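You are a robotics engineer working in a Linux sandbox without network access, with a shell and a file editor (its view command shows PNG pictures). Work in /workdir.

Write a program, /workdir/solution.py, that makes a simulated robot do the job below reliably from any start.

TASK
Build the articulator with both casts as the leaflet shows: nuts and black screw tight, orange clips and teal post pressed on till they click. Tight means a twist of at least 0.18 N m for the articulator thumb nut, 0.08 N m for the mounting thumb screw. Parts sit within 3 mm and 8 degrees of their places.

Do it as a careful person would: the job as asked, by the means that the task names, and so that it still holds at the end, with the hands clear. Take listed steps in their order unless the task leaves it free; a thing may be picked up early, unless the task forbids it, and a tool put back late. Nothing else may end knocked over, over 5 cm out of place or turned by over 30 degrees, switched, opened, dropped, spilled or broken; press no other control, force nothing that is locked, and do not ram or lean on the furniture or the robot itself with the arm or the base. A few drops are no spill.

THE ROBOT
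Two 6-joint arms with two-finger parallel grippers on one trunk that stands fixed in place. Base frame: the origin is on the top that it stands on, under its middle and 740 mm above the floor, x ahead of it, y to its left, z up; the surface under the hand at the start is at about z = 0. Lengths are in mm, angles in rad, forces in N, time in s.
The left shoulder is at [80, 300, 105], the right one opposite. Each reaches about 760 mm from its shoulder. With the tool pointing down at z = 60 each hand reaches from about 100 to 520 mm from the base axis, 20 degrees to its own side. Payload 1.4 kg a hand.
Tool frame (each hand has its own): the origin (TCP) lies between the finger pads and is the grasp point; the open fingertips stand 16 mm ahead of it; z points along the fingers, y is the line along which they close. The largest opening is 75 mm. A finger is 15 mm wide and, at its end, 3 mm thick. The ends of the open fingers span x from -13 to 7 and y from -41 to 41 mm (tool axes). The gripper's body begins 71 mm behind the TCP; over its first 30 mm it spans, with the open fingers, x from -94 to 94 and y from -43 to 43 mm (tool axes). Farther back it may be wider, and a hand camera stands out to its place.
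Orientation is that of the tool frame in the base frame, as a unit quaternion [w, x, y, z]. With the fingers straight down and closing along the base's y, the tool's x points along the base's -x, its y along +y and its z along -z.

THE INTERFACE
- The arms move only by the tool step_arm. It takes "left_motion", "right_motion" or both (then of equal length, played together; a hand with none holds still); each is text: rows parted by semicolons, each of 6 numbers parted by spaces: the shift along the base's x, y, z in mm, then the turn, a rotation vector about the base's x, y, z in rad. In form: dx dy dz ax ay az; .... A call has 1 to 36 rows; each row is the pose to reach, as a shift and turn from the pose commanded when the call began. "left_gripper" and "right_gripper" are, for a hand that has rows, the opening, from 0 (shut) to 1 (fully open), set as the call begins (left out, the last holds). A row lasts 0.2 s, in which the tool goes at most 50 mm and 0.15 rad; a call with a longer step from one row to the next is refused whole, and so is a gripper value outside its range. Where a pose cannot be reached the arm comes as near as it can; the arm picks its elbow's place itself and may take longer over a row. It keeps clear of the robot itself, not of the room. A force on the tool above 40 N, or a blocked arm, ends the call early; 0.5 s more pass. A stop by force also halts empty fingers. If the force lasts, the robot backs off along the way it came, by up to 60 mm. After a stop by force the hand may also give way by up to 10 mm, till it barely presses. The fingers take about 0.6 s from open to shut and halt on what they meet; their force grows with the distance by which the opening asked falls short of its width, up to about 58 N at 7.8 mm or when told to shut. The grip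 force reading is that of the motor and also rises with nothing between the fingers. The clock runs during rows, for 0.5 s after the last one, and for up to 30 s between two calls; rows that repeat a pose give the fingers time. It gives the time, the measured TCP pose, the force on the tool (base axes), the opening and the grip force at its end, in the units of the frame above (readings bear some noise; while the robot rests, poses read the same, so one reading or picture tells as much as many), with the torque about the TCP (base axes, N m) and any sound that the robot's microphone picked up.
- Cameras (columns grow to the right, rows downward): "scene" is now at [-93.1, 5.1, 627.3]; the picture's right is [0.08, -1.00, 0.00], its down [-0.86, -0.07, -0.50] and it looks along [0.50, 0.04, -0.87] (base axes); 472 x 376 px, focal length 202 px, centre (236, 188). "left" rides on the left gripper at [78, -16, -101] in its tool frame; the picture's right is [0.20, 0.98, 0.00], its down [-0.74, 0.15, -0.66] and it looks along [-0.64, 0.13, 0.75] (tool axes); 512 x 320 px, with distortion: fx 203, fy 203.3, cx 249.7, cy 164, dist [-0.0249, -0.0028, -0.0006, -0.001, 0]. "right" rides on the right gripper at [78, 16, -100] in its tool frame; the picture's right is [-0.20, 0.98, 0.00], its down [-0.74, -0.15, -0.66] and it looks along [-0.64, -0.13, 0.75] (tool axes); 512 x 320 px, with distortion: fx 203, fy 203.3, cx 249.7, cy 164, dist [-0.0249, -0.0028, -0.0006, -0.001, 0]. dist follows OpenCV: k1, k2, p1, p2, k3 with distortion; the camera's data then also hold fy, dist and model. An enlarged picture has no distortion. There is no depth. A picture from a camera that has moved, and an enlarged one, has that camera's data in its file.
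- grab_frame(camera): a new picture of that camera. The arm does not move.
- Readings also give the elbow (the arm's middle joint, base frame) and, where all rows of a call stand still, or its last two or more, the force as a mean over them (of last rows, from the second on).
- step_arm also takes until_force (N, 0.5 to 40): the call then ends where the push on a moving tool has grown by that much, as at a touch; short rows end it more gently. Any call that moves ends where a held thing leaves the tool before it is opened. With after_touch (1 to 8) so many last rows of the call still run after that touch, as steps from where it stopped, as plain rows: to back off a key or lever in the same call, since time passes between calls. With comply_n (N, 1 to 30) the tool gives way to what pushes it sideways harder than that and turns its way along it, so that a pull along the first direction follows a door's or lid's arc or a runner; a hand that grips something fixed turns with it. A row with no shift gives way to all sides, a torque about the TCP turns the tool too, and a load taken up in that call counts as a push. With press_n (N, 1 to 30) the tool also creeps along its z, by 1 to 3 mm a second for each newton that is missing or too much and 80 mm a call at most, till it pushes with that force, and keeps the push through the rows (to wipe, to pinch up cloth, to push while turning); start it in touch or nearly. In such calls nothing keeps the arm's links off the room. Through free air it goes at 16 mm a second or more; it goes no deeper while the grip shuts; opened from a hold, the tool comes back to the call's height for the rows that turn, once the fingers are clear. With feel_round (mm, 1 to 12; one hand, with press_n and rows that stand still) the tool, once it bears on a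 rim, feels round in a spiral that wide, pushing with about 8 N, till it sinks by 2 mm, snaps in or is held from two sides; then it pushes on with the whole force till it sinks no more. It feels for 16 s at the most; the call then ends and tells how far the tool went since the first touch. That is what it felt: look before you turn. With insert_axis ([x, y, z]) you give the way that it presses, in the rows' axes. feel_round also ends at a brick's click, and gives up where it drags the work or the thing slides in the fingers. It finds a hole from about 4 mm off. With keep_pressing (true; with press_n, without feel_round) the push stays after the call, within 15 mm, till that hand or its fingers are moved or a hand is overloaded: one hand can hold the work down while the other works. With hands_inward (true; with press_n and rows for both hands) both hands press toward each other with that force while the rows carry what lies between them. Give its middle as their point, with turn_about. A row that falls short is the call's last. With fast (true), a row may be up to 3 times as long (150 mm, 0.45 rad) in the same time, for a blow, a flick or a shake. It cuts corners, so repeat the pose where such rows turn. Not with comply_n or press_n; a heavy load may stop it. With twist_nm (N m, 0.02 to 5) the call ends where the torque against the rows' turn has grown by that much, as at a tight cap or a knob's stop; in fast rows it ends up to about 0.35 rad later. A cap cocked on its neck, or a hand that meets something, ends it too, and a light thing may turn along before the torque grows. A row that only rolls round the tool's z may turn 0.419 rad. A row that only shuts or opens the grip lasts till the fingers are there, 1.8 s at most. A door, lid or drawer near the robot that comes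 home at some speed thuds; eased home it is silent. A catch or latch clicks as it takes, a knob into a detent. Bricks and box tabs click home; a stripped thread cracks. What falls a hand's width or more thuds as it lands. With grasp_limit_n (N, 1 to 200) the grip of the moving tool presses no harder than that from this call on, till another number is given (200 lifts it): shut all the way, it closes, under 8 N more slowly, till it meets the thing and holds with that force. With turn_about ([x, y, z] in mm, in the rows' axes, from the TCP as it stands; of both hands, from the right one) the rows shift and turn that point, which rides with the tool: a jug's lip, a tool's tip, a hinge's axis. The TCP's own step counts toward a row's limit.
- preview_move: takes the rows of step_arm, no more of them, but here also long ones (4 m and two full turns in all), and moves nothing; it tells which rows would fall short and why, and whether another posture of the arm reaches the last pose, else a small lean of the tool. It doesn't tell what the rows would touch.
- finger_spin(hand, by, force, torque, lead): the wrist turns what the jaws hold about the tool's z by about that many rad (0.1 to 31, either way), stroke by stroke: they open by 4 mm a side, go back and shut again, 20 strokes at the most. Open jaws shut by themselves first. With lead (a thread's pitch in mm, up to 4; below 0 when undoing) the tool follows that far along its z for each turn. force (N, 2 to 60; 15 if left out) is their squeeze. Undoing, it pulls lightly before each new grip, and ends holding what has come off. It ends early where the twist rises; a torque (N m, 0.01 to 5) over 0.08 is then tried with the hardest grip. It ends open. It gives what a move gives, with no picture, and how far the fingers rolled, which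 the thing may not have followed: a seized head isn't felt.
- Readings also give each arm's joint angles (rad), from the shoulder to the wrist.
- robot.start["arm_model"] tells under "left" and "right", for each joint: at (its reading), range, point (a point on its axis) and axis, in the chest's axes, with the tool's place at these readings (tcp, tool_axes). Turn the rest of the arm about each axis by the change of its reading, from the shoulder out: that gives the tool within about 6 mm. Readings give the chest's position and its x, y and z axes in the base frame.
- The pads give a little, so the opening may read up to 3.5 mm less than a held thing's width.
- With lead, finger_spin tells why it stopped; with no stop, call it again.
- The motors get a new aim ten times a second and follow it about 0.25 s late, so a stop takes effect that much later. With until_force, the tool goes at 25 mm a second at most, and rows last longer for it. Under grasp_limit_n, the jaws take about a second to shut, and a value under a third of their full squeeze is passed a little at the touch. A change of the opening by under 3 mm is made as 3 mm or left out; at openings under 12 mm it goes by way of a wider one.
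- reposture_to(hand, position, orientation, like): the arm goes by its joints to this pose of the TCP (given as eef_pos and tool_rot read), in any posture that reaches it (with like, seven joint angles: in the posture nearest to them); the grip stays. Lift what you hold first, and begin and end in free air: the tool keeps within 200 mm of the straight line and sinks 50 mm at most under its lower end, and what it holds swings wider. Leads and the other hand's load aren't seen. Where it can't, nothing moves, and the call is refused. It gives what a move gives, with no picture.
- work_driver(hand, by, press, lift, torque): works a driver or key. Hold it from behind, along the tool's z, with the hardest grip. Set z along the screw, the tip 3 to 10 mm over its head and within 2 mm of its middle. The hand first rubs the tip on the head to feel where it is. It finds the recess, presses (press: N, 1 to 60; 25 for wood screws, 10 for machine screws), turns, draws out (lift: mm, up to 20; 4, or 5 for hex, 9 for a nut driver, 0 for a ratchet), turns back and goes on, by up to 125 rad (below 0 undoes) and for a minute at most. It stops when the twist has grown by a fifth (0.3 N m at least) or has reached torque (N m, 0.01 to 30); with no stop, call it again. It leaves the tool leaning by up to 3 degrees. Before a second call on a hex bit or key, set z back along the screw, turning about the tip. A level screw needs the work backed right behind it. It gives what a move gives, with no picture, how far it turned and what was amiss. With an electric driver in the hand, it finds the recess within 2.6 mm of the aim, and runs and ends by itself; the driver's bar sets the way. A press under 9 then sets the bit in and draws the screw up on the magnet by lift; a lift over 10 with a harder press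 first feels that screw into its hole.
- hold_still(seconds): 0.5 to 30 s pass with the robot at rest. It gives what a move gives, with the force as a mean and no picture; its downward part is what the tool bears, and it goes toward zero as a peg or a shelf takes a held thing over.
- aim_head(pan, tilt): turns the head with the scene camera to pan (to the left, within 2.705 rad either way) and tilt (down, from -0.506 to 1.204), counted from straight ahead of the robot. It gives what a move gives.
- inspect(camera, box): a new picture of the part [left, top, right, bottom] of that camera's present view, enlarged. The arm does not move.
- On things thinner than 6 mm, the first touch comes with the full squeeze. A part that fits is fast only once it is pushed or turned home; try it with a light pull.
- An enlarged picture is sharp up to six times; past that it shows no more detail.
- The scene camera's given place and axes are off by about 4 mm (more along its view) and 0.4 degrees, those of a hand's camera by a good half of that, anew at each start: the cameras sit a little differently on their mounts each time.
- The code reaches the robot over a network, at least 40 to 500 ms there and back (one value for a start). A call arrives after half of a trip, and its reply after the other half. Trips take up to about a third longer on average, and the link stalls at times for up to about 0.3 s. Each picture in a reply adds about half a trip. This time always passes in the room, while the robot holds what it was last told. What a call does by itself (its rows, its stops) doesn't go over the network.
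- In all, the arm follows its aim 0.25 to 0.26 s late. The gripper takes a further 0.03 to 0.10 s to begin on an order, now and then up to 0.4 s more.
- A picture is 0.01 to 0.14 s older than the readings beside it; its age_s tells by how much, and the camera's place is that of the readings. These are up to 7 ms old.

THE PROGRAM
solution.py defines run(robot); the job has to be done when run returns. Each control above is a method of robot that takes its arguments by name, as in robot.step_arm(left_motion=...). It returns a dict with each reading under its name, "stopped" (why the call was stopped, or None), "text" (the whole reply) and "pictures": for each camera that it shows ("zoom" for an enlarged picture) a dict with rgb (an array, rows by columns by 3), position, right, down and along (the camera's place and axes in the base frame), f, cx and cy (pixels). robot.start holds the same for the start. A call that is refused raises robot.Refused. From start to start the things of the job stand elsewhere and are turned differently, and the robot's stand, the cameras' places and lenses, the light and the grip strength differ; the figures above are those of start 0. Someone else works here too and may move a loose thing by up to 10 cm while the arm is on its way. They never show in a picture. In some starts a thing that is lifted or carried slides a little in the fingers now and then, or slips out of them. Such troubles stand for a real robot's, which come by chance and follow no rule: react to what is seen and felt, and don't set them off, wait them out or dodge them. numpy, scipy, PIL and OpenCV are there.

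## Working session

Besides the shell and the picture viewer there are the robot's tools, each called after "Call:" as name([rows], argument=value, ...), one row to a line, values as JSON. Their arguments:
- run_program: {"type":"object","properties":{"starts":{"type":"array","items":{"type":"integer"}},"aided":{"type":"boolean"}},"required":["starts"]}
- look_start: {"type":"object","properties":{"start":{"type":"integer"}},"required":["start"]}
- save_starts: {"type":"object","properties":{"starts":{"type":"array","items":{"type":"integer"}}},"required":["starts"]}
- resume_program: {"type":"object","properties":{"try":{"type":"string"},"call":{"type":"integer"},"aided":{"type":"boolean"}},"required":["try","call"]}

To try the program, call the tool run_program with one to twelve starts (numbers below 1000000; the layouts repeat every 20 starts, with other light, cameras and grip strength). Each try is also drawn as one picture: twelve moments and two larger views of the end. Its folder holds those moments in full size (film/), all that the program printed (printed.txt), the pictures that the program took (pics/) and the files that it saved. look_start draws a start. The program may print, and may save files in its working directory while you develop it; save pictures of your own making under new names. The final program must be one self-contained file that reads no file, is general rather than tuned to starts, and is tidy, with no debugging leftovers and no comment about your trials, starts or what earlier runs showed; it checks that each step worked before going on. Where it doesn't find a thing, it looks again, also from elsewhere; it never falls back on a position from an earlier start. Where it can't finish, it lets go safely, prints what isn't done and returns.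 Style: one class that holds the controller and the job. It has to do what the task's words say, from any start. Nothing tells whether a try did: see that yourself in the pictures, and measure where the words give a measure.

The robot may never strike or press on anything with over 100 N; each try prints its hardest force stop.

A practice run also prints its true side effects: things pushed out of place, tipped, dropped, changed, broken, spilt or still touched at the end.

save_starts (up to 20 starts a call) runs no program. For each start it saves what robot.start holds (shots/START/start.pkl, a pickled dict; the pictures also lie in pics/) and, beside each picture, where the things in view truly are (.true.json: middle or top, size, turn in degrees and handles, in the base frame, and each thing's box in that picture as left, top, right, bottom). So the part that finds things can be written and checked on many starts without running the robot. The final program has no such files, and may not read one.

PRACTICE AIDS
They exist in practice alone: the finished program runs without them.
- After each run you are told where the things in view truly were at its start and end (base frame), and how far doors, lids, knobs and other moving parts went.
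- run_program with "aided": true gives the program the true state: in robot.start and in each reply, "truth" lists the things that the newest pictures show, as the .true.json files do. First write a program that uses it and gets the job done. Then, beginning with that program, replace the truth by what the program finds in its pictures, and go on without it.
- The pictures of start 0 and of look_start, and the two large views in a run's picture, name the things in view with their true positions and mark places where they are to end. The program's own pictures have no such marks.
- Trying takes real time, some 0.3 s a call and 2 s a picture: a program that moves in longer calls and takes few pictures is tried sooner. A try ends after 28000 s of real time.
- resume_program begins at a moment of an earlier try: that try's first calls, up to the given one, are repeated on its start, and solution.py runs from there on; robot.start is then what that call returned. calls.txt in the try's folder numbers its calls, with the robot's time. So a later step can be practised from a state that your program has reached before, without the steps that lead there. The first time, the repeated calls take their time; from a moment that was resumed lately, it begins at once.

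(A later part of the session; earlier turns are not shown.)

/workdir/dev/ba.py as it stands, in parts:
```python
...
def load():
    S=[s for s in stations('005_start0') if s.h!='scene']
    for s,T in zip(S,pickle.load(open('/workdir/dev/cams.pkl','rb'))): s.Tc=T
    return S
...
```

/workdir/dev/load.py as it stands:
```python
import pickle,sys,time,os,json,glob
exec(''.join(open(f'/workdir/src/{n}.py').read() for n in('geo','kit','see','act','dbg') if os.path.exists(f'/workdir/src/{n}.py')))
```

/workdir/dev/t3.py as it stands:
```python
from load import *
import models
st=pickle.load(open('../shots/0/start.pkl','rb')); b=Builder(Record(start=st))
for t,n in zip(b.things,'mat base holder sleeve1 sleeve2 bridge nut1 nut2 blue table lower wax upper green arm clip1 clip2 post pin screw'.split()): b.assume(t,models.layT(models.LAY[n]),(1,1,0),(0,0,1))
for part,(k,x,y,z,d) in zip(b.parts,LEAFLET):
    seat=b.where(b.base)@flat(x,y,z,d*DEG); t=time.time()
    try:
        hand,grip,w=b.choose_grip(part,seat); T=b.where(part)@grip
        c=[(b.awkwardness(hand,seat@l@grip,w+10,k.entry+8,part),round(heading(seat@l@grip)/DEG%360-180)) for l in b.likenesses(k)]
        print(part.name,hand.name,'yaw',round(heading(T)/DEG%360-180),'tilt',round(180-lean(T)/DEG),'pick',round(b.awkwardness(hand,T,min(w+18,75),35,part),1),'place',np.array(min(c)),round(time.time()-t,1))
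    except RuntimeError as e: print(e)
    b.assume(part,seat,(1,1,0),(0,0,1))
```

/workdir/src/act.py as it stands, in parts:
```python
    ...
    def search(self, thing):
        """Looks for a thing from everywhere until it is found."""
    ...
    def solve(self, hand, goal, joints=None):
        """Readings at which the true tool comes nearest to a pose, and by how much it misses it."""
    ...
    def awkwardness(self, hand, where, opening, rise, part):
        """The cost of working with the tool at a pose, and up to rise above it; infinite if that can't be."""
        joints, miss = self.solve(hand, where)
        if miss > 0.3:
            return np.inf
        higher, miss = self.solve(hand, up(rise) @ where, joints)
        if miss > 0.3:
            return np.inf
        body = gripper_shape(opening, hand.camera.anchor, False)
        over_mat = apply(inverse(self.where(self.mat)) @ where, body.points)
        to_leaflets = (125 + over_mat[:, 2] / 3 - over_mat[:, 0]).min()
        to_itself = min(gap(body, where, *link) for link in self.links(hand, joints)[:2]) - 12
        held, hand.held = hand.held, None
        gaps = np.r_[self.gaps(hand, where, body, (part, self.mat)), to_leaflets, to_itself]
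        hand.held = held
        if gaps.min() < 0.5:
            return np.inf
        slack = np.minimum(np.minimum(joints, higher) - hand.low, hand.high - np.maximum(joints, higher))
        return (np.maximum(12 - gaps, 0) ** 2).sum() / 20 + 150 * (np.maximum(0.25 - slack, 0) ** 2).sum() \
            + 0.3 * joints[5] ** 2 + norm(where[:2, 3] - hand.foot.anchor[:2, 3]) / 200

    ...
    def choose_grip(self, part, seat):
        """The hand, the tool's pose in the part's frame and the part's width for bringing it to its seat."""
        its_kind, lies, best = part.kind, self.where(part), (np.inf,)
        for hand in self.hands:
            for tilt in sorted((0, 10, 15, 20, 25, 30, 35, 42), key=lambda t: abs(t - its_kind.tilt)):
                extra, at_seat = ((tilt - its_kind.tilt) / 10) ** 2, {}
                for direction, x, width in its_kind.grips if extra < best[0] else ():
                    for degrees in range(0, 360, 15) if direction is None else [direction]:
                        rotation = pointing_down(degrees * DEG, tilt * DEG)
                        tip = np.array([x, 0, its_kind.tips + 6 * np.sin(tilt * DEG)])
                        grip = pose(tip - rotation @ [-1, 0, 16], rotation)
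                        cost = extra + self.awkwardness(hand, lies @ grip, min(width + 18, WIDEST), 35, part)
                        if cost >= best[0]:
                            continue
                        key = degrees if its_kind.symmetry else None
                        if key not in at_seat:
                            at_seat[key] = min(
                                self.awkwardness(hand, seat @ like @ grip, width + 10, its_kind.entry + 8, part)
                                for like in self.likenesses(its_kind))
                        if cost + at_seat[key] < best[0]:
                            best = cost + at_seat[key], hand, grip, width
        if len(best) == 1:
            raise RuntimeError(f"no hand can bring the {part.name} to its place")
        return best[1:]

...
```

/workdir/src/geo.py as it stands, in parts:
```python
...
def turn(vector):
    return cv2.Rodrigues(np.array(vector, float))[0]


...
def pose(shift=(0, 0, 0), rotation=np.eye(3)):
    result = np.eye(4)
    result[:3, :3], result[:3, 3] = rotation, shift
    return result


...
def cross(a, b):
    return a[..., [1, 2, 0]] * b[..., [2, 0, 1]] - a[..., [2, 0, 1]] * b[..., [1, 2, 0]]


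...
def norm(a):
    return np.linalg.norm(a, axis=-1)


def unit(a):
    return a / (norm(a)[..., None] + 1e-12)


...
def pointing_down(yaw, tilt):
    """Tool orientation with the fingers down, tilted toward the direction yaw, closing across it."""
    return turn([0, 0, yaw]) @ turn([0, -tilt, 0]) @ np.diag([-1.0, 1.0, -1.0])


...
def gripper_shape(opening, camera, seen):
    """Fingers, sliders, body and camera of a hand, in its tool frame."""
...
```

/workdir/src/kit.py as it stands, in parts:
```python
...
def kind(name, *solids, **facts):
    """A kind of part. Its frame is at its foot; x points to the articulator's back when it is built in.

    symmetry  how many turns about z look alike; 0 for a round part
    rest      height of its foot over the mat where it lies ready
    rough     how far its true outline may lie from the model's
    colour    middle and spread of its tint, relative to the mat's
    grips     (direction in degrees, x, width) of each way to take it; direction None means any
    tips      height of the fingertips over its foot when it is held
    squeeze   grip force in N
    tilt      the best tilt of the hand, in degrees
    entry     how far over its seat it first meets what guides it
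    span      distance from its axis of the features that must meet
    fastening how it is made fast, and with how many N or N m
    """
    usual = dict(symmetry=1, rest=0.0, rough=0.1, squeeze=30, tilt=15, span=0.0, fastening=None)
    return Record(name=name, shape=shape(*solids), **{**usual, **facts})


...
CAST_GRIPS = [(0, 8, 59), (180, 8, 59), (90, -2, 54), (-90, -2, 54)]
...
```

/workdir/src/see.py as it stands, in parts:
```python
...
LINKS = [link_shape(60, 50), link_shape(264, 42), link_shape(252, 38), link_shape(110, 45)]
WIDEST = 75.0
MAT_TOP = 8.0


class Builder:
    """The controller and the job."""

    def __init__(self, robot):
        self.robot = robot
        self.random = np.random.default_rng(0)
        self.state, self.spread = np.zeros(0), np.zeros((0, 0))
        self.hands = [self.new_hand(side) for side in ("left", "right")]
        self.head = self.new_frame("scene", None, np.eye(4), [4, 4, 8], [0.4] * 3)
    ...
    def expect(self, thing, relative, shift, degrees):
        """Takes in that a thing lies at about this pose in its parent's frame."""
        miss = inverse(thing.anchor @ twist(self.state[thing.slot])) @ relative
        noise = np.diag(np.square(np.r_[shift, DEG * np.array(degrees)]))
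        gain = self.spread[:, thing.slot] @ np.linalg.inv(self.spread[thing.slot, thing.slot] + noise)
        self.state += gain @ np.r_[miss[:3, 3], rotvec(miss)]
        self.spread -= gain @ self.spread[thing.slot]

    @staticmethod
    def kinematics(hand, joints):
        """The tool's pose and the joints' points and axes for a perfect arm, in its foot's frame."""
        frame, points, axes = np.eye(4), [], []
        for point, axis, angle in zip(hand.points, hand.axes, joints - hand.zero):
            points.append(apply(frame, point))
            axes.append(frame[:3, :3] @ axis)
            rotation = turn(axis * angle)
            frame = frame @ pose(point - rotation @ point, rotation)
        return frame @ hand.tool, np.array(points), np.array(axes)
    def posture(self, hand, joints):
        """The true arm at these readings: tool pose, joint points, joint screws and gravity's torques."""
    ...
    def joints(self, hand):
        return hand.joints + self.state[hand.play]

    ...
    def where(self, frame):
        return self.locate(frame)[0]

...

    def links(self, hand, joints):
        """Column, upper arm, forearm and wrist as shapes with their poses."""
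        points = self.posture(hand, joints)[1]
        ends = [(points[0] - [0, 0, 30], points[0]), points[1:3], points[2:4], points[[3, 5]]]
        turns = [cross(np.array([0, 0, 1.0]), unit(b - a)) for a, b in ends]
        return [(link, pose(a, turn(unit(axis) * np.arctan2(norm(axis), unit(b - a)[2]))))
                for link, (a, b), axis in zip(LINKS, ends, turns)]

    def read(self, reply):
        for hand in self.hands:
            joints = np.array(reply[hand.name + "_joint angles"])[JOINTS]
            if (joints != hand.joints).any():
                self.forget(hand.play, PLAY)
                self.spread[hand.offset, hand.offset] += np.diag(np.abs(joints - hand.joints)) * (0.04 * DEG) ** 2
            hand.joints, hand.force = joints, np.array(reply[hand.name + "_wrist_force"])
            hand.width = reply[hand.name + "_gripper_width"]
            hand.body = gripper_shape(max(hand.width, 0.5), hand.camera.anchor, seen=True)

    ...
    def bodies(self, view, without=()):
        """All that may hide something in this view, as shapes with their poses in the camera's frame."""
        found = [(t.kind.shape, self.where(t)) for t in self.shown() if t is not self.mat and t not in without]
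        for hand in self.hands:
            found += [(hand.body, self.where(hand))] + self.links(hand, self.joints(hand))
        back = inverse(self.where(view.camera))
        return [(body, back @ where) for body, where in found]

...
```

Call:
run_program(starts=[2])

```text
start 2: the program ran to its end; ended at 43 s after 84 calls; force stops 0; side effects: none; picture: runs/008_start2/film.png
truly, at the start (base frame, mm): column sleeve middle [286.0, 215.0, 39.0], turned -90.0 degrees; column sleeve middle [286.0, 265.0, 39.0], turned -90.0 degrees; hinge bridge middle [233.0, 315.0, 26.0], turned 0.0 degrees; pin table middle [266.0, -395.0, 14.0], turned -90.0 degrees; lower mounting plate middle [186.0, -220.0, 16.0], turned -90.0 degrees; lower study cast middle [184.0, -310.0, 22.0], turned -90.0 degrees; upper study cast middle [270.0, -315.0, 25.0], turned -90.0 degrees; upper mounting plate middle [274.0, -225.0, 14.0], turned -90.0 degrees; upper arm middle [236.0, 385.0, 23.0], turned -90.0 degrees; incisal pin middle [191.0, 460.0, 56.0], turned -90.0 degrees; articulator thumb nut middle [344.0, -240.0, 16.0], turned -90.0 degrees; hinge clip middle [231.0, 210.0, 15.0], turned -90.0 degrees; articulator thumb nut middle [344.0, -305.0, 16.0], turned -90.0 degrees; hinge clip middle [231.0, 262.0, 15.0], turned -90.0 degrees; rest post middle [176.0, 230.0, 22.0], turned -90.0 degrees; jaw leaflet middle [551.0, 255.0, 133.0], turned -90.0 degrees
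truly, at the end (base frame, mm): column sleeve middle [286.0, 215.0, 39.0], turned -90.0 degrees; column sleeve middle [286.0, 265.0, 39.0], turned -90.0 degrees; hinge bridge middle [233.0, 315.0, 26.0], turned 0.0 degrees; pin table middle [266.0, -395.0, 14.0], turned -90.0 degrees; lower mounting plate middle [186.0, -220.0, 16.0], turned -90.0 degrees; lower study cast middle [184.0, -310.0, 22.0], turned -90.0 degrees; wax bite middle [182.0, -398.0, 13.0], turned -90.0 degrees; upper study cast middle [270.0, -315.0, 25.0], turned -90.0 degrees; upper mounting plate middle [274.0, -225.0, 14.0], turned -90.0 degrees; upper arm middle [236.0, 385.0, 23.0], turned -90.0 degrees; incisal pin middle [191.0, 460.0, 56.0], turned -90.0 degrees; articulator thumb nut middle [344.0, -240.0, 16.0], turned -90.0 degrees; hinge clip middle [231.0, 210.0, 15.0], turned -90.0 degrees; articulator thumb nut middle [344.0, -305.0, 16.0], turned -90.0 degrees; hinge clip middle [231.0, 262.0, 15.0], turned -90.0 degrees; rest post middle [176.0, 230.0, 22.0], turned -90.0 degrees
right err [-0.3  2.6  1.5] [0.   0.24 0.  ] None [] [1.6, 0.0, 0.5]
right err [-0.3  0.6 -0.8] [0.11 0.13 0.01] None [] [-0.3, -0.1, -0.6]
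{'stopped': None, 'text': 'right hand would fall short: row 32, 33, 34, 35 (row 32: joint 4 at its end (1 is at the shoulder); short by 4.0 mm and 0.0 rad; no clear posture reaches the last pose from here)', 'right hand would fall short': 'row 32, 33, 34, 35 (row 32: joint 4 at its end (1 is at the shoulder); short by 4.0 mm and 0.0 rad; no clear posture reaches the last pose from here)', 'pictures': {}}
```

```bash
cd /workdir/dev; cat > t4.py <<'E'
from load import *
import re
st=pickle.load(open('../shots/2/start.pkl','rb')); b=Builder(Record(start=st)); h=b.hands[1]; b.state[:]=0
for g,tilt,yaw,z,t in pickle.load(open('../runs/008_start2/prev.pkl','rb')):
    m=re.search(r'\(row (\d+): ([^;(]*)',t)
    if g<1 and abs(yaw)<60: continue
    if not m: print(g,tilt,yaw,z,'ok'); continue
    r=260-5*(int(m[1])-1); T=pose((60+r,-300,z),pointing_down(yaw*DEG,tilt*DEG)); q=b.solve(h,T)[0]; body=gripper_shape(75*g,h.camera.anchor,False)
    print(g,tilt,yaw,z,'r',r,m[2][:34],np.array([gap(body,T,*l) for l in b.links(h,q)[:2]]).round())
E
python3 t4.py | paste - - | column -t -s$'\t'
```

```text
bash: column: command not found
```

```bash
cd /workdir/dev; python3 t4.py | sed 's/joint \(.\) at its end/J\1/' | paste - - -
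```

```text
1 0 0 28 r 160 the arm would meet the robot's bod [12. -4.]	1 0 0 90 r 110 the arm would meet the robot's bod [ 46. -14.]	1 0 30 28 r 150 the arm would meet the robot's bod [ 8. -4.]
1 0 30 90 r 95 the arm would meet the robot's bod [ 24. -14.]	1 0 60 28 r 115 the arm would meet the robot's bod [11. -2.]	1 0 60 90 r 105 the arm would meet the robot's bod [ 7. -1.]
1 0 90 28 r 125 the arm would meet the robot's bod [11. -3.]	1 0 90 90 r 110 the arm would meet the robot's bod [9. 0.]	1 0 -90 28 r 125 the arm would meet the robot's bod [11. -3.]
1 0 -90 90 r 110 the arm would meet the robot's bod [9. 0.]	1 10 0 28 r 180 the arm would meet the robot's bod [ 4. -5.]	1 10 0 90 r 140 the arm would meet the robot's bod [34. -8.]
1 10 30 28 r 160 the arm would meet the robot's bod [-0. -4.]	1 10 30 90 r 120 the arm would meet the robot's bod [33. -3.]	1 10 60 28 r 125 the arm would meet the robot's bod [9. 2.]
1 10 60 90 r 110 the arm would meet the robot's bod [ 9. -1.]	1 10 90 28 r 125 the arm would meet the robot's bod [10. -2.]	1 10 90 90 r 110 the arm would meet the robot's bod [ 8. -2.]
1 10 -90 28 r 130 the arm would meet the robot's bod [13. -0.]	1 10 -90 90 r 115 the arm would meet the robot's bod [13.  2.]	1 20 0 28 r 195 the arm would meet the robot's bod [ 6. -7.]
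1 20 0 90 r 170 the arm would meet the robot's bod [22. -4.]	1 20 30 28 r 170 the arm would meet the robot's bod [ 2. -6.]	1 20 30 90 r 135 the arm would meet the robot's bod [21. -1.]
1 20 60 28 r 130 the arm would meet the robot's bod [10.  5.]	1 20 60 90 r 115 the arm would meet the robot's bod [9. 0.]	1 20 90 28 r 130 the arm would meet the robot's bod [14. -1.]
1 20 90 90 r 110 the arm would meet the robot's bod [ 8. -3.]	1 20 -90 28 r 125 the arm would meet the robot's bod [11. -6.]	1 20 -90 90 r 115 the arm would meet the robot's bod [11.  1.]
1 30 0 28 r 200 the arm would meet the robot's bod [1. 4.]	1 30 0 90 r 195 the arm would meet the robot's bod [ 9. -4.]	1 30 30 28 r 160 the arm would meet the robot's bod [-6. -7.]
1 30 30 90 r 150 the arm would meet the robot's bod [ 6. -4.]	1 30 60 28 r 130 the arm would meet the robot's bod [4. 2.]	1 30 60 90 r 120 the arm would meet the robot's bod [8. 0.]
1 30 90 28 r 125 the arm would meet the robot's bod [12. -5.]	1 30 90 90 r 110 the arm would meet the robot's bod [ 8. -2.]	1 30 -90 28 r 125 the arm would meet the robot's bod [12. -5.]
1 30 -90 90 r 110 the arm would meet the robot's bod [ 8. -2.]	0.45 0 60 28 r 100 the arm would meet the robot's bod [ 9. -4.]	0.45 0 60 90 r 90 the arm would meet the robot's bod [9. 1.]
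0.45 0 90 28 r 105 the arm would meet the robot's bod [12. -3.]	0.45 0 90 90 r 90 the arm would meet the robot's bod [10.  0.]	0.45 0 -90 28 r 105 the arm would meet the robot's bod [12. -3.]
0.45 0 -90 90 r 90 the arm would meet the robot's bod [10.  0.]	0.45 10 60 28 r 110 the arm would meet the robot's bod [10. -2.]	0.45 10 60 90 r 95 the arm would meet the robot's bod [9. 1.]
0.45 10 90 28 r 105 the arm would meet the robot's bod [11. -4.]	0.45 10 90 90 r 95 the arm would meet the robot's bod [13.  2.]	0.45 10 -90 28 r 105 the arm would meet the robot's bod [11. -4.]
0.45 10 -90 90 r 95 the arm would meet the robot's bod [13.  2.]	0.45 20 60 28 r 110 the arm would meet the robot's bod [ 3. -9.]	0.45 20 60 90 r 100 the arm would meet the robot's bod [10.  1.]
0.45 20 90 28 r 105 the arm would meet the robot's bod [11. -4.]	0.45 20 90 90 r 95 the arm would meet the robot's bod [12.  0.]	0.45 20 -90 28 r 105 the arm would meet the robot's bod [11. -4.]
0.45 20 -90 90 r 95 the arm would meet the robot's bod [12.  0.]	0.45 30 60 28 r 115 the arm would meet the robot's bod [  5. -10.]	0.45 30 60 90 r 105 the arm would meet the robot's bod [9. 2.]
0.45 30 90 28 r 105 the arm would meet the robot's bod [12. -4.]	0.45 30 90 90 r 105 joint 4, 6 at its end  [15.  8.]	0.45 30 -90 28 r 105 the arm would meet the robot's bod [12. -4.]
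0.45 30 -90 90 r 105 J4  [15.  9.]		
```

```bash
cd /workdir/src; python3 - <<'E'
t=open('see.py').read()
a=t.index("    def links(self"); b=t.index("    def read(self")
t=t[:a]+t[b:]
t=t.replace("self.links(hand, self.joints(hand))","arm_links(self.posture(hand, self.joints(hand))[1])")
t=t.replace('''MAT_TOP = 8.0

''','''MAT_TOP = 8.0


def arm_links(points):
    """Column, upper arm, forearm and wrist as shapes with their poses, from the points of the joints."""
    ends = [(points[0] - [0, 0, 30], points[0]), points[1:3], points[2:4], points[[3, 5]]]
    turns = [cross(np.array([0, 0, 1.0]), unit(b - a)) for a, b in ends]
    return [(link, pose(a, turn(unit(axis) * np.arctan2(norm(axis), unit(b - a)[2]))))
            for link, (a, b), axis in zip(LINKS, ends, turns)]

''')
open('see.py','w').write(t)
t=open('act.py').read()
a=t.index("        to_itself = min("); b=t.index("    @staticmethod\n    def likenesses")
t=t[:a]+'''        as_read, points, _ = self.kinematics(hand, joints)
        to_itself = min(gap(body, as_read, *link) - kept for link, kept in zip(arm_links(points), (15, 2)))
        held, hand.held = hand.held, None
        gaps = np.r_[self.gaps(hand, where, body, (part, self.mat)), to_leaflets, to_itself + 5]
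        hand.held = held
        if gaps.min() < 0.5 or to_itself < 0:
            return np.inf
        slack = np.minimum(np.minimum(joints, higher) - hand.low, hand.high - np.maximum(joints, higher))
        stretch = norm(where[:2, 3] - hand.foot.anchor[:2, 3])
        return ((np.maximum(12 - gaps, 0) ** 2).sum() / 20 + 150 * (np.maximum(0.25 - slack, 0) ** 2).sum()
                + 0.3 * joints[5] ** 2 + (stretch / 350) ** 2)

'''+t[b:]
t=t.replace("(0, 10, 15, 20, 25, 30, 35, 42)","(0, 5, 10, 15, 20, 25, 30, 35, 42)")
t=t.replace("for direction, x, width in","for direction, x, y, width in").replace("np.array([x, 0, its_kind.tips","np.array([x, y, its_kind.tips").replace("key = degrees if its_kind.symmetry else None","key = (degrees, x) if its_kind.symmetry else None")
open('act.py','w').write(t)
import re
t=open('kit.py').read()
t=re.sub(r"\((None|0|180|90|-90), (-?\d+), ([\d.]+)\)(?=[,\]])",lambda m:m[0],t)
def fix(m): return re.sub(r"\((None|-?\d+), (-?\d+), ([\d.]+)\)",r"(\1, \2, 0, \3)",m[0])
t=re.sub(r"(grips=|CAST_GRIPS = )\[.*?\]",fix,t)
t=t.replace("(-90, -2, 0, 54)]","(-90, -2, 0, 54),\n              (60, -1, -8, 58), (-120, -1, -8, 58), (-60, -1, 8, 58), (120, -1, 8, 58)]")
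t=t.replace("grips=[(0, 0, 0, 24), (180, 0, 0, 24)], tips","grips=[(d, x, 0, 24) for d in (0, 180) for x in (0, 10, -10)],\n    tips")
t=t.replace("(direction in degrees, x, width)","(direction in degrees, x, y, width)")
open('kit.py','w').write(t)
E
grep -n "grips\|GRIPS" kit.py | head -30; cd ../dev; python3 t3.py
```

```text
12:    grips     (direction in degrees, x, y, width) of each way to take it; direction None means any
28:CAST_GRIPS = [(0, 8, 0, 59), (180, 8, 0, 59), (90, -2, 0, 54), (-90, -2, 0, 54),
43:    symmetry=0, colour=GREY, grips=[(None, 0, 0, 19)], tips=36, entry=91)
49:    symmetry=2, colour=GREY, grips=[(d, x, 0, 24) for d in (0, 180) for x in (0, 10, -10)],
54:    grips=[(None, 0, 0, 27.6)], tips=3, entry=17, fastening=("spin", 0.26))
59:    grips=[(None, 0, 0, 56)], tips=1.5, entry=7, span=18)
62:    symmetry=0, rough=0.2, colour=WHITE, grips=[(None, 0, 0, 32)], tips=2, entry=7)
65:    colour=((0.25, -0.52, 0.15), (0.09, 0.14, 0.42)), grips=CAST_GRIPS, tips=3, entry=5, span=12)
69:    grips=[(0, 8, 0, 56), (180, 8, 0, 56), (90, -4, 0, 42), (-90, -4, 0, 42)])
72:    prism(KEY, 28.2, 33, 0, 1.3, seen=False), colour=WHITE, grips=CAST_GRIPS, tips=13, entry=5, span=20)
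76:    grips=[(None, 0, 0, 56)], tips=2, entry=5, span=12)
81:    rest=7, rough=0.15, colour=GREY, grips=[(0, 4, 0, 30.5), (180, 4, 0, 30.5)], tips=1, squeeze=50, entry=20, span=74)
84:    symmetry=2, colour=((0.62, -0.8, -0.1), (0.17, 0.32, 0.48)), grips=[(0, 0, 0, 15), (180, 0, 0, 15)],
88:    symmetry=0, colour=((-0.72, -0.13, -0.35), (0.32, 0.13, 0.45)), grips=[(None, 0, 0, 15)],
92:    symmetry=0, colour=((1.05, -0.28, -0.35), (0.32, 0.22, 0.45)), grips=[(None, 0, 0, 15)], tips=77, entry=73)
96:    grips=[(None, 0, 0, 26.4)], tips=16, entry=14.4, fastening=("spin", 0.13))
sleeve (1) left yaw -15 tilt 20 pick 0.5 place [  1.21 -45.  ] 3.0
sleeve (2) left yaw -15 tilt 15 pick 0.4 place [  0.85 -30.  ] 2.8
bridge (3) left yaw 0 tilt 5 pick 1.9 place [  3.34 -90.  ] 0.9
thumb nut (4) right yaw 15 tilt 25 pick 0.7 place [ 4.65 45.  ] 5.9
thumb nut (5) right yaw 0 tilt 20 pick 0.6 place [ 2.9 90. ] 4.7
lower plate (6) right yaw 0 tilt 20 pick 0.3 place [5.46 0.  ] 4.2
pin table (7) right yaw -30 tilt 15 pick 0.4 place [ 4.82 45.  ] 5.2
lower cast (8) left yaw -60 tilt 42 pick 3.0 place [  4.09 -60.  ] 1.2
wax bite (9) right yaw 0 tilt 35 pick 2.5 place [2.99 0.  ] 0.7
upper cast (10) right yaw 60 tilt 15 pick 0.8 place [ 1.52 60.  ] 1.3
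upper plate (11) right yaw 105 tilt 15 pick 1.1 place [  3.14 105.  ] 4.1
upper arm (12) left yaw 0 tilt 10 pick 0.7 place [5.91 0.  ] 0.3
clip (13) left yaw 0 tilt 20 pick 0.4 place [4.14 0.  ] 0.3
clip (14) left yaw 0 tilt 5 pick 1.1 place [6.28 0.  ] 0.3
post (15) left yaw 0 tilt 15 pick 0.2 place [1.43 0.  ] 3.2
incisal pin (16) left yaw 45 tilt 25 pick 0.3 place [  3.08 -75.  ] 4.8
thumb screw (17) left yaw 30 tilt 15 pick 1.9 place [  4.58 -15.  ] 5.6
```

```bash
cd /workdir && ls -la . src dev runs && wc -l src/*.py && cat src/geo.py
```

```text
.:
total 36
drwxr-xr-x  8 agent agent 4096 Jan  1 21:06 .
drwxr-xr-x 22 root  root  4096 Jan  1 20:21 ..
drwxr-xr-x  2 agent agent 4096 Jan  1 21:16 dev
drwxr-xr-x  2 agent agent 4096 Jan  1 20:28 pics
drwxr-xr-x  9 agent agent 4096 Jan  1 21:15 runs
drwxr-xr-x 22 agent agent 4096 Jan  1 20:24 shots
-rw-r--r--  1 agent agent 3989 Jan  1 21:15 solution.py
drwxr-xr-x  2 agent agent 4096 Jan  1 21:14 src
drwxr-xr-x  3 agent agent 4096 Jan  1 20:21 start0

dev:
total 160
drwxr-xr-x 2 agent agent 4096 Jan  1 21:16 .
drwxr-xr-x 8 agent agent 4096 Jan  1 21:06 ..
-rw-r--r-- 1 agent agent 1585 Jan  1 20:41 armfit.py
-rw-r--r-- 1 agent agent 1641 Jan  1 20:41 armfit2.py
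-rw-r--r-- 1 agent agent 3903 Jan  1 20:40 ba.py
-rw-r--r-- 1 agent agent  686 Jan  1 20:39 ba2.py
-rw-r--r-- 1 agent agent 1633 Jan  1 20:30 base.py
-rw-r--r-- 1 agent agent 7196 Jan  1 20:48 cams.pkl
-rw-r--r-- 1 agent agent 1825 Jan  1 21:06 colours.py
-rw-r--r-- 1 agent agent 1245 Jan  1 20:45 dead.py
-rw-r--r-- 1 agent agent  947 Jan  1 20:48 det.py
-rw-r--r-- 1 agent agent 1139 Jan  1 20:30 exp1.py
-rw-r--r-- 1 agent agent 2859 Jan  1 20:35 exp2.py
-rw-r--r-- 1 agent agent 1473 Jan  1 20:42 exp3.py
-rw-r--r-- 1 agent agent  942 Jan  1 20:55 exp4.py
-rw-r--r-- 1 agent agent  675 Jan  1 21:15 exp5.py
-rw-r--r-- 1 agent agent 1447 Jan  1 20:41 fing.py
-rw-r--r-- 1 agent agent  812 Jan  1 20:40 fing2.py
-rw-r--r-- 1 agent agent 2355 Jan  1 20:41 fing3.py
-rw-r--r-- 1 agent agent 2474 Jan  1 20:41 finger.pkl
-rw-r--r-- 1 agent agent 2490 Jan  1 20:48 fit.pkl
-rw-r--r-- 1 agent agent 1678 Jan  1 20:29 kin.py
-rw-r--r-- 1 agent agent  169 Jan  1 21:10 load.py
-rw-r--r-- 1 agent agent 1168 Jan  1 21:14 make.py
-rw-r--r-- 1 agent agent  538 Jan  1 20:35 mk.py
-rw-r--r-- 1 agent agent 4489 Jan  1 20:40 models.py
-rw-r--r-- 1 agent agent  612 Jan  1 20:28 mont.py
-rw-r--r-- 1 agent agent  457 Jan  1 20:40 mount.pkl
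-rw-r--r-- 1 agent agent 2392 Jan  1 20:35 off.py
-rw-r--r-- 1 agent agent 1021 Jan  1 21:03 stiff.py
-rw-r--r-- 1 agent agent  239 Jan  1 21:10 t1.py
-rw-r--r-- 1 agent agent  660 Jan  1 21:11 t1b.py
-rw-r--r-- 1 agent agent 1567 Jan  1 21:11 t2.py
-rw-r--r-- 1 agent agent  914 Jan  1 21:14 t3.py
-rw-r--r-- 1 agent agent  592 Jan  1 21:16 t4.py
-rw-r--r-- 1 agent agent 1634 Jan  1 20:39 view.py
-rw-r--r-- 1 agent agent 7580 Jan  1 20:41 vis.py

runs:
total 36
drwxr-xr-x 9 agent agent 4096 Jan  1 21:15 .
drwxr-xr-x 8 agent agent 4096 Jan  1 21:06 ..
drwxr-xr-x 3 agent agent 4096 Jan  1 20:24 002_start1
drwxr-xr-x 4 agent agent 4096 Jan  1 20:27 003_start0
drwxr-xr-x 4 agent agent 4096 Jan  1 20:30 004_start0
drwxr-xr-x 4 agent agent 4096 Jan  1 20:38 005_start0
drwxr-xr-x 4 agent agent 4096 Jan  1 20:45 006_start1
drwxr-xr-x 4 agent agent 4096 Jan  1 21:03 007_start1
drwxr-xr-x 4 agent agent 4096 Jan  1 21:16 008_start2

src:
total 88
drwxr-xr-x 2 agent agent  4096 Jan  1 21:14 .
drwxr-xr-x 8 agent agent  4096 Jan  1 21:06 ..
-rw-r--r-- 1 agent agent 18947 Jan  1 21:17 act.py
-rw-r--r-- 1 agent agent  1000 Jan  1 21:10 dbg.py
-rw-r--r-- 1 agent agent 14120 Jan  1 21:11 geo.py
-rw-r--r-- 1 agent agent  6554 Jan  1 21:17 kit.py
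-rw-r--r-- 1 agent agent 24563 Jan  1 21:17 see.py
-rw-r--r-- 1 agent agent  4891 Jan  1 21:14 wrap.py
  363 src/act.py
   17 src/dbg.py
  327 src/geo.py
  104 src/kit.py
  433 src/see.py
   78 src/wrap.py
 1322 total
"""Builds the dental articulator with both casts, in the order of its leaflet.

Every thing is modelled as a few convex solids. One Kalman filter holds the poses of all things together
with the errors of both arms and of the cameras, and is corrected by fitting the models' outlines to the
edges in each picture. Lengths are in mm and angles in rad, unless a name or comment says degrees.
"""
from types import SimpleNamespace as Record

import cv2
import numpy as np

DEG = np.pi / 180


# ---------------------------------------------------------------------------------------------- poses

def turn(vector):
    return cv2.Rodrigues(np.array(vector, float))[0]


def rotvec(rotation):
    return cv2.Rodrigues(np.ascontiguousarray(rotation[:3, :3]))[0].ravel()


def pose(shift=(0, 0, 0), rotation=np.eye(3)):
    result = np.eye(4)
    result[:3, :3], result[:3, 3] = rotation, shift
    return result


def twist(six):
    return pose(six[:3], turn(six[3:]))


def flat(x, y, z, yaw=0.0):
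    return twist([x, y, z, 0, 0, yaw])


def up(height):
    return pose((0, 0, height))


def inverse(frame):
    return pose(-frame[:3, :3].T @ frame[:3, 3], frame[:3, :3].T)


def apply(frame, points):
    return np.asarray(points) @ frame[:3, :3].T + frame[:3, 3]


def skew(v):
    return np.array([[0, -v[2], v[1]], [v[2], 0, -v[0]], [-v[1], v[0], 0]])


def cross(a, b):
    return a[..., [1, 2, 0]] * b[..., [2, 0, 1]] - a[..., [2, 0, 1]] * b[..., [1, 2, 0]]


def adjoint(frame):
    """Carries a twist (shift, turn) from a frame's own axes into those of its parent."""
    result = np.zeros((6, 6))
    result[:3, :3] = result[3:, 3:] = frame[:3, :3]
    result[:3, 3:] = skew(frame[:3, 3]) @ frame[:3, :3]
    return result


def norm(a):
    return np.linalg.norm(a, axis=-1)


def unit(a):
    return a / (norm(a)[..., None] + 1e-12)


def heading(frame):
    return np.arctan2(frame[1, 0], frame[0, 0])


def lean(frame):
    return np.arccos(np.clip(frame[2, 2], -1, 1))


def pointing_down(yaw, tilt):
    """Tool orientation with the fingers down, tilted toward the direction yaw, closing across it."""
    return turn([0, 0, yaw]) @ turn([0, -tilt, 0]) @ np.diag([-1.0, 1.0, -1.0])


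# ---------------------------------------------------------------------------------------------- solids

def circle(radius, centre=(0, 0), corners=40):
    angles = (np.arange(corners) + 0.5) * 2 * np.pi / corners
    return centre + radius * np.c_[np.cos(angles), np.sin(angles)]


def mirrored(*half):
    return np.array(list(half) + [(x, -y) for x, y in half[::-1] if y], float)


def box(length, width, centre=(0, 0)):
    return mirrored((length / 2, width / 2), (-length / 2, width / 2)) + centre


def inset(polygon, depth):
    side = unit(np.roll(polygon, -1, 0) - polygon)
    after = np.c_[side[:, 1], -side[:, 0]]
    before = np.roll(after, 1, 0)
    return polygon - depth * (after + before) / (1 + (after * before).sum(1))[:, None]


def rounded(polygon, radius):
    core = inset(polygon, radius)
    side = np.roll(core, -1, 0) - core
    after = np.arctan2(-side[:, 0], side[:, 1])
    before = np.roll(after, 1)
    angles = before[:, None] + np.linspace(0, 1, 4) * ((after - before) % (2 * np.pi))[:, None]
    return (core[:, None] + radius * np.dstack([np.cos(angles), np.sin(angles)])).reshape(-1, 2)


def loft(rings, frame=np.eye(4), seen=True, joined=None):
    """A convex solid through rings (polygon, height). It hides what is behind it; its outline is looked
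    for in pictures if seen, apart from the rim of a joined end (0: bottom, 1: top)."""
    grid = apply(frame, [np.c_[polygon, np.full(len(polygon), z)] for polygon, z in rings])
    levels, corners = grid.shape[:2]
    following = np.roll(grid, -1, 1)
    walls = cross(following[1:] - grid[:-1], grid[1:] - following[:-1]).reshape(-1, 3)
    normals = unit(np.vstack([walls, -frame[:3, 2], frame[:3, 2]]))
    vertices = grid.reshape(-1, 3)
    vertex = np.arange(levels * corners).reshape(levels, corners)
    wall, cap = vertex[:-1], len(walls)
    edges = np.vstack([
        np.c_[vertex.ravel(), np.roll(vertex, -1, 1).ravel(),
              np.r_[np.full(corners, cap), wall.ravel()], np.r_[wall.ravel(), np.full(corners, cap + 1)]],
        np.c_[wall.ravel(), vertex[1:].ravel(), wall.ravel(), np.roll(wall, 1, 1).ravel()]])
    along = [np.linspace(vertices[a], vertices[b], 1 + int(norm(vertices[a] - vertices[b]) / 5), False)
             for a, b in edges[:, :2]]
    points = np.vstack(along)
    points = points[np.unique(np.round(points / 2.5), axis=0, return_index=True)[1]]
    if joined is not None:
        edges = edges[(edges[:, 2:] != cap + joined).all(1)]
    return Record(vertices=vertices, normals=normals, offsets=(vertices @ normals.T).max(0), edges=edges,
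                  points=points, solid=True, seen=seen)


def prism(polygon, bottom, top, lower_bevel=0.0, upper_bevel=0.0, **options):
    rings = [(inset(polygon, lower_bevel), bottom)] if lower_bevel else []
    rings += [(polygon, bottom + lower_bevel), (polygon, top - upper_bevel)]
    rings += [(inset(polygon, upper_bevel), top)] if upper_bevel else []
    return loft(rings, **options)


def peg(centre, radius, bottom, shoulder, top, tip_radius):
    profile = [(radius, bottom), (radius, shoulder), (tip_radius, top)]
    return loft([(circle(r, centre, 20), z) for r, z in profile], joined=0)


def mark(polygon, height):
    """An outline drawn on an upward face, such as the rim of a hole."""
    index = np.arange(len(polygon))
    return Record(vertices=np.c_[polygon, np.full(len(polygon), height)], normals=np.array([[0, 0, 1.0]]),
                  offsets=np.array([height]), edges=np.c_[index, np.roll(index, -1), 0 * index, 0 * index],
                  points=np.zeros((0, 3)), solid=False, seen=True)


def shape(*solids):
    points = np.vstack([solid.points for solid in solids])
    return Record(solids=solids, points=points, low=points.min(0), high=points.max(0))


def depth_outside(body, points):
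    """How far the nearest of some points, given in the body's frame, lies outside it; 50 at most."""
    near = points[((points > body.low - 25) & (points < body.high + 25)).all(1)]
    if not len(near):
        return 50.0
    return min((near @ s.normals.T - s.offsets).max(1).min() for s in body.solids if s.solid)


def gap(first, first_pose, second, second_pose):
    relative = inverse(first_pose) @ second_pose
    middle = apply(relative, (second.low + second.high) / 2)
    if norm(middle - np.clip(middle, first.low, first.high)) > norm(second.high - second.low) / 2 + 25:
        return 50.0
    return min(depth_outside(first, apply(relative, second.points)),
               depth_outside(second, apply(inverse(relative), first.points)))


def gripper_shape(opening, camera, seen):
    """Fingers, sliders, body and camera of a hand, in its tool frame."""
    sections = [(-52.0, 5.7, -65.2, 3.6, 23.8, 19.6), (-12.8, 5.2, -29.9, 0.7, 7.6, 2.5),
                (14.0, 4.9, -7.0, 0.0, 2.85, 3.25)]
    solids = []
    for side in (1, -1):
        rings = []
        for z, front, back, inner, front_outer, back_outer in sections:
            ring = np.array([(front, inner), (front, front_outer), (back, back_outer), (back, inner)])
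            rings.append((((ring + [0, opening / 2]) * [1, side])[::side], z))
        solids += [loft(rings[:2], seen=False), loft(rings[1:], seen=seen, joined=0),
                   prism(box(78, 32, (-32, side * (opening / 2 + 13))), -76, -52, seen=False)]
    return shape(*solids, prism(box(104, 90, (-43, 0)), -135, -66, seen=False),
                 prism(box(30, 30), -30, -2, frame=camera, seen=False))


def link_shape(length, radius):
    return shape(prism(circle(radius, corners=8), -radius / 2, length + radius / 2, seen=False))


# ---------------------------------------------------------------------------------------------- pictures

def project(view, points):
    """Pixels of points that are given in the camera's frame."""
    depth = np.maximum(points[..., 2], 1e-3)
    x, y = points[..., 0] / depth, points[..., 1] / depth
    if view.distortion is not None:
        k1, k2, p1, p2 = view.distortion[:4]
        r = np.minimum(x * x + y * y, 3.0)
        radial = 1 + k1 * r + k2 * r * r
        x, y = (x * radial + 2 * p1 * x * y + p2 * (r + 2 * x * x),
                y * radial + 2 * p2 * x * y + p1 * (r + 2 * y * y))
    return np.stack([x, y], -1) * view.focal + view.centre


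def in_view(view, points, pixels):
    return ((points[..., 2] > 20) & (norm(points[..., :2]) < 1.7 * points[..., 2])
            & (pixels > 3).all(-1) & (pixels < view.size - 4).all(-1))


def sample(image, pixels):
    listed = pixels.reshape(-1, 2).astype(np.float32)
    padded = np.vstack([listed, np.zeros((1000 - len(listed) % 1000, 2), np.float32)]).reshape(-1, 1000, 2)
    values = cv2.remap(image, padded, None, cv2.INTER_LINEAR, borderMode=cv2.BORDER_REPLICATE)
    return values.reshape((-1,) + image.shape[2:])[:len(listed)].reshape(pixels.shape[:-1] + image.shape[2:])


def make_view(picture, camera):
    rgb = np.asarray(picture["rgb"], np.float32)
    return Record(camera=camera, rgb=rgb, size=np.array(rgb.shape[1::-1]), distortion=picture.get("dist"),
                  focal=np.array([picture["f"], picture.get("fy", picture["f"])]),
                  centre=np.array([picture["cx"], picture["cy"]]) - 0.5,
                  image=cv2.GaussianBlur(22 * np.sqrt(rgb + 10), (0, 0), 0.6), gradients={})


def camera_pose(picture):
    u, _, vt = np.linalg.svd(np.c_[picture["right"], picture["down"], picture["along"]])
    return pose(picture["position"], u @ vt)


def hidden(points, bodies):
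    """Which points (camera frame) lie behind one of the bodies, each a shape and its pose there."""
    result = np.zeros(len(points), bool)
    reach = norm(points)
    for body, frame in bodies:
        middle = apply(frame, (body.low + body.high) / 2)
        near = norm(cross(points, middle)) < reach * norm(body.high - body.low) / 2
        back = inverse(frame)
        for solid in body.solids:
            index = np.flatnonzero(near & ~result)
            if not solid.solid or not len(index):
                continue
            rate = points[index] @ back[:3, :3].T @ solid.normals.T
            crossing = (solid.offsets - 0.05 - solid.normals @ back[:3, 3]) / np.where(rate, rate, 1e-9)
            enters = np.where(rate < 0, crossing, 0).max(1)
            leaves = np.where(rate >= 0, crossing, 1).min(1)
            result[index[(enters < leaves) & (enters < 0.999)]] = True
    return result


def outline(view, body, frame, spacing):
    """Points (camera frame) along a body's outline, with the outward normal of each in the picture."""
    eye = inverse(frame)[:3, 3]
    rows = [np.zeros((0, 9))]
    for solid in body.solids:
        if not solid.seen:
            continue
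        facing = (solid.normals @ eye > solid.offsets)[solid.edges[:, 2:]]
        edges = solid.edges[facing[:, 0] != facing[:, 1] if solid.solid else facing[:, 0]]
        vertices = apply(frame, solid.vertices)
        a, b = vertices[edges[:, 0]], vertices[edges[:, 1]]
        apparent = norm(cross(unit(a + b), b - a)) / np.maximum(np.maximum(a[:, 2], b[:, 2]), 60)
        ends = np.r_[0, np.cumsum(apparent * view.focal[0] / spacing)]
        places = np.arange(0.5, ends[-1])
        k = np.searchsorted(ends, places) - 1
        points = a[k] + ((places - ends[k]) / np.diff(ends)[k])[:, None] * (b - a)[k]
        rows.append(np.c_[points, unit(b - a)[k], unit(points - vertices.mean(0))])
    points, along, outward = np.split(np.vstack(rows), 3, 1)
    pixels = project(view, points)
    normals = unit(project(view, points + 0.01 * along) - pixels)[:, ::-1] * [1, -1]
    normals *= np.where(((project(view, points + 0.01 * outward) - pixels) * normals).sum(1) < 0, -1, 1)[:, None]
    keep = in_view(view, points, pixels)
    return points[keep], normals[keep]


def find_edges(view, pixels, normals, reach):
    """Offset along its normal from each pixel to the likeliest edge within its reach, and its strength."""
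    span = np.ceil(reach.max()) + 1.5
    steps = np.arange(-span, span + 0.1, 0.5)
    line = pixels[:, None] + steps[:, None] * normals[:, None]
    beside = 1.2 * normals[:, None, ::-1] * [1, -1]
    colours = sample(view.image, np.stack([line - beside, line, line + beside])).mean(0)
    strength, steps = norm(colours[:, 4:] - colours[:, :-4]), steps[3:-3]
    left, middle, right = strength[:, :-2], strength[:, 1:-1], strength[:, 2:]
    distance = np.abs(steps) / reach[:, None]
    merit = np.sqrt(middle) * np.exp(-0.8 * distance ** 2) * (middle >= left) * (middle > right) * (distance <= 1)
    best = np.arange(len(pixels)), merit.argmax(1)
    bend = np.minimum(left[best] - 2 * middle[best] + right[best], -1e-6)
    offsets = steps[best[1]] + np.clip(0.25 * (left[best] - right[best]) / bend, -0.25, 0.25)
    return offsets, middle[best] * (merit[best] > 0)


def edge_score(view, pixels, normals, blur):
    """From 0 to 1: how well outlines (last two axes of pixels) lie on edges that run the same way."""
    if blur not in view.gradients:
        smooth = cv2.GaussianBlur(view.image, (0, 0), blur)
        gx, gy = (cv2.Sobel(smooth, cv2.CV_32F, *order) * blur / 8 for order in ((1, 0), (0, 1)))
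        view.gradients[blur] = np.dstack([(gx * gx).sum(2), (gx * gy).sum(2), (gy * gy).sum(2)])
    weights = np.c_[normals[:, 0] ** 2, 2 * normals[:, 0] * normals[:, 1], normals[:, 1] ** 2]
    strength = np.sqrt(np.maximum((sample(view.gradients[blur], pixels) * weights).sum(-1), 0))
    inside = (pixels > 0).all(-1) & (pixels < view.size).all(-1)
    return np.where(inside, strength / (strength + 10), 0.25).mean(-1)


def blueness(rgb):
    return np.log(rgb[..., 2] + 12) - np.log(rgb[..., 0] + 12)


def tints(rgb, reference):
    """Colours as red against green, blue against green and lightness, all relative to a reference."""
    ratio = np.log(rgb + 12) - np.log(reference + 12)
    return np.stack([ratio[..., 0] - ratio[..., 1], ratio[..., 2] - ratio[..., 1], ratio.mean(-1)], -1)
```

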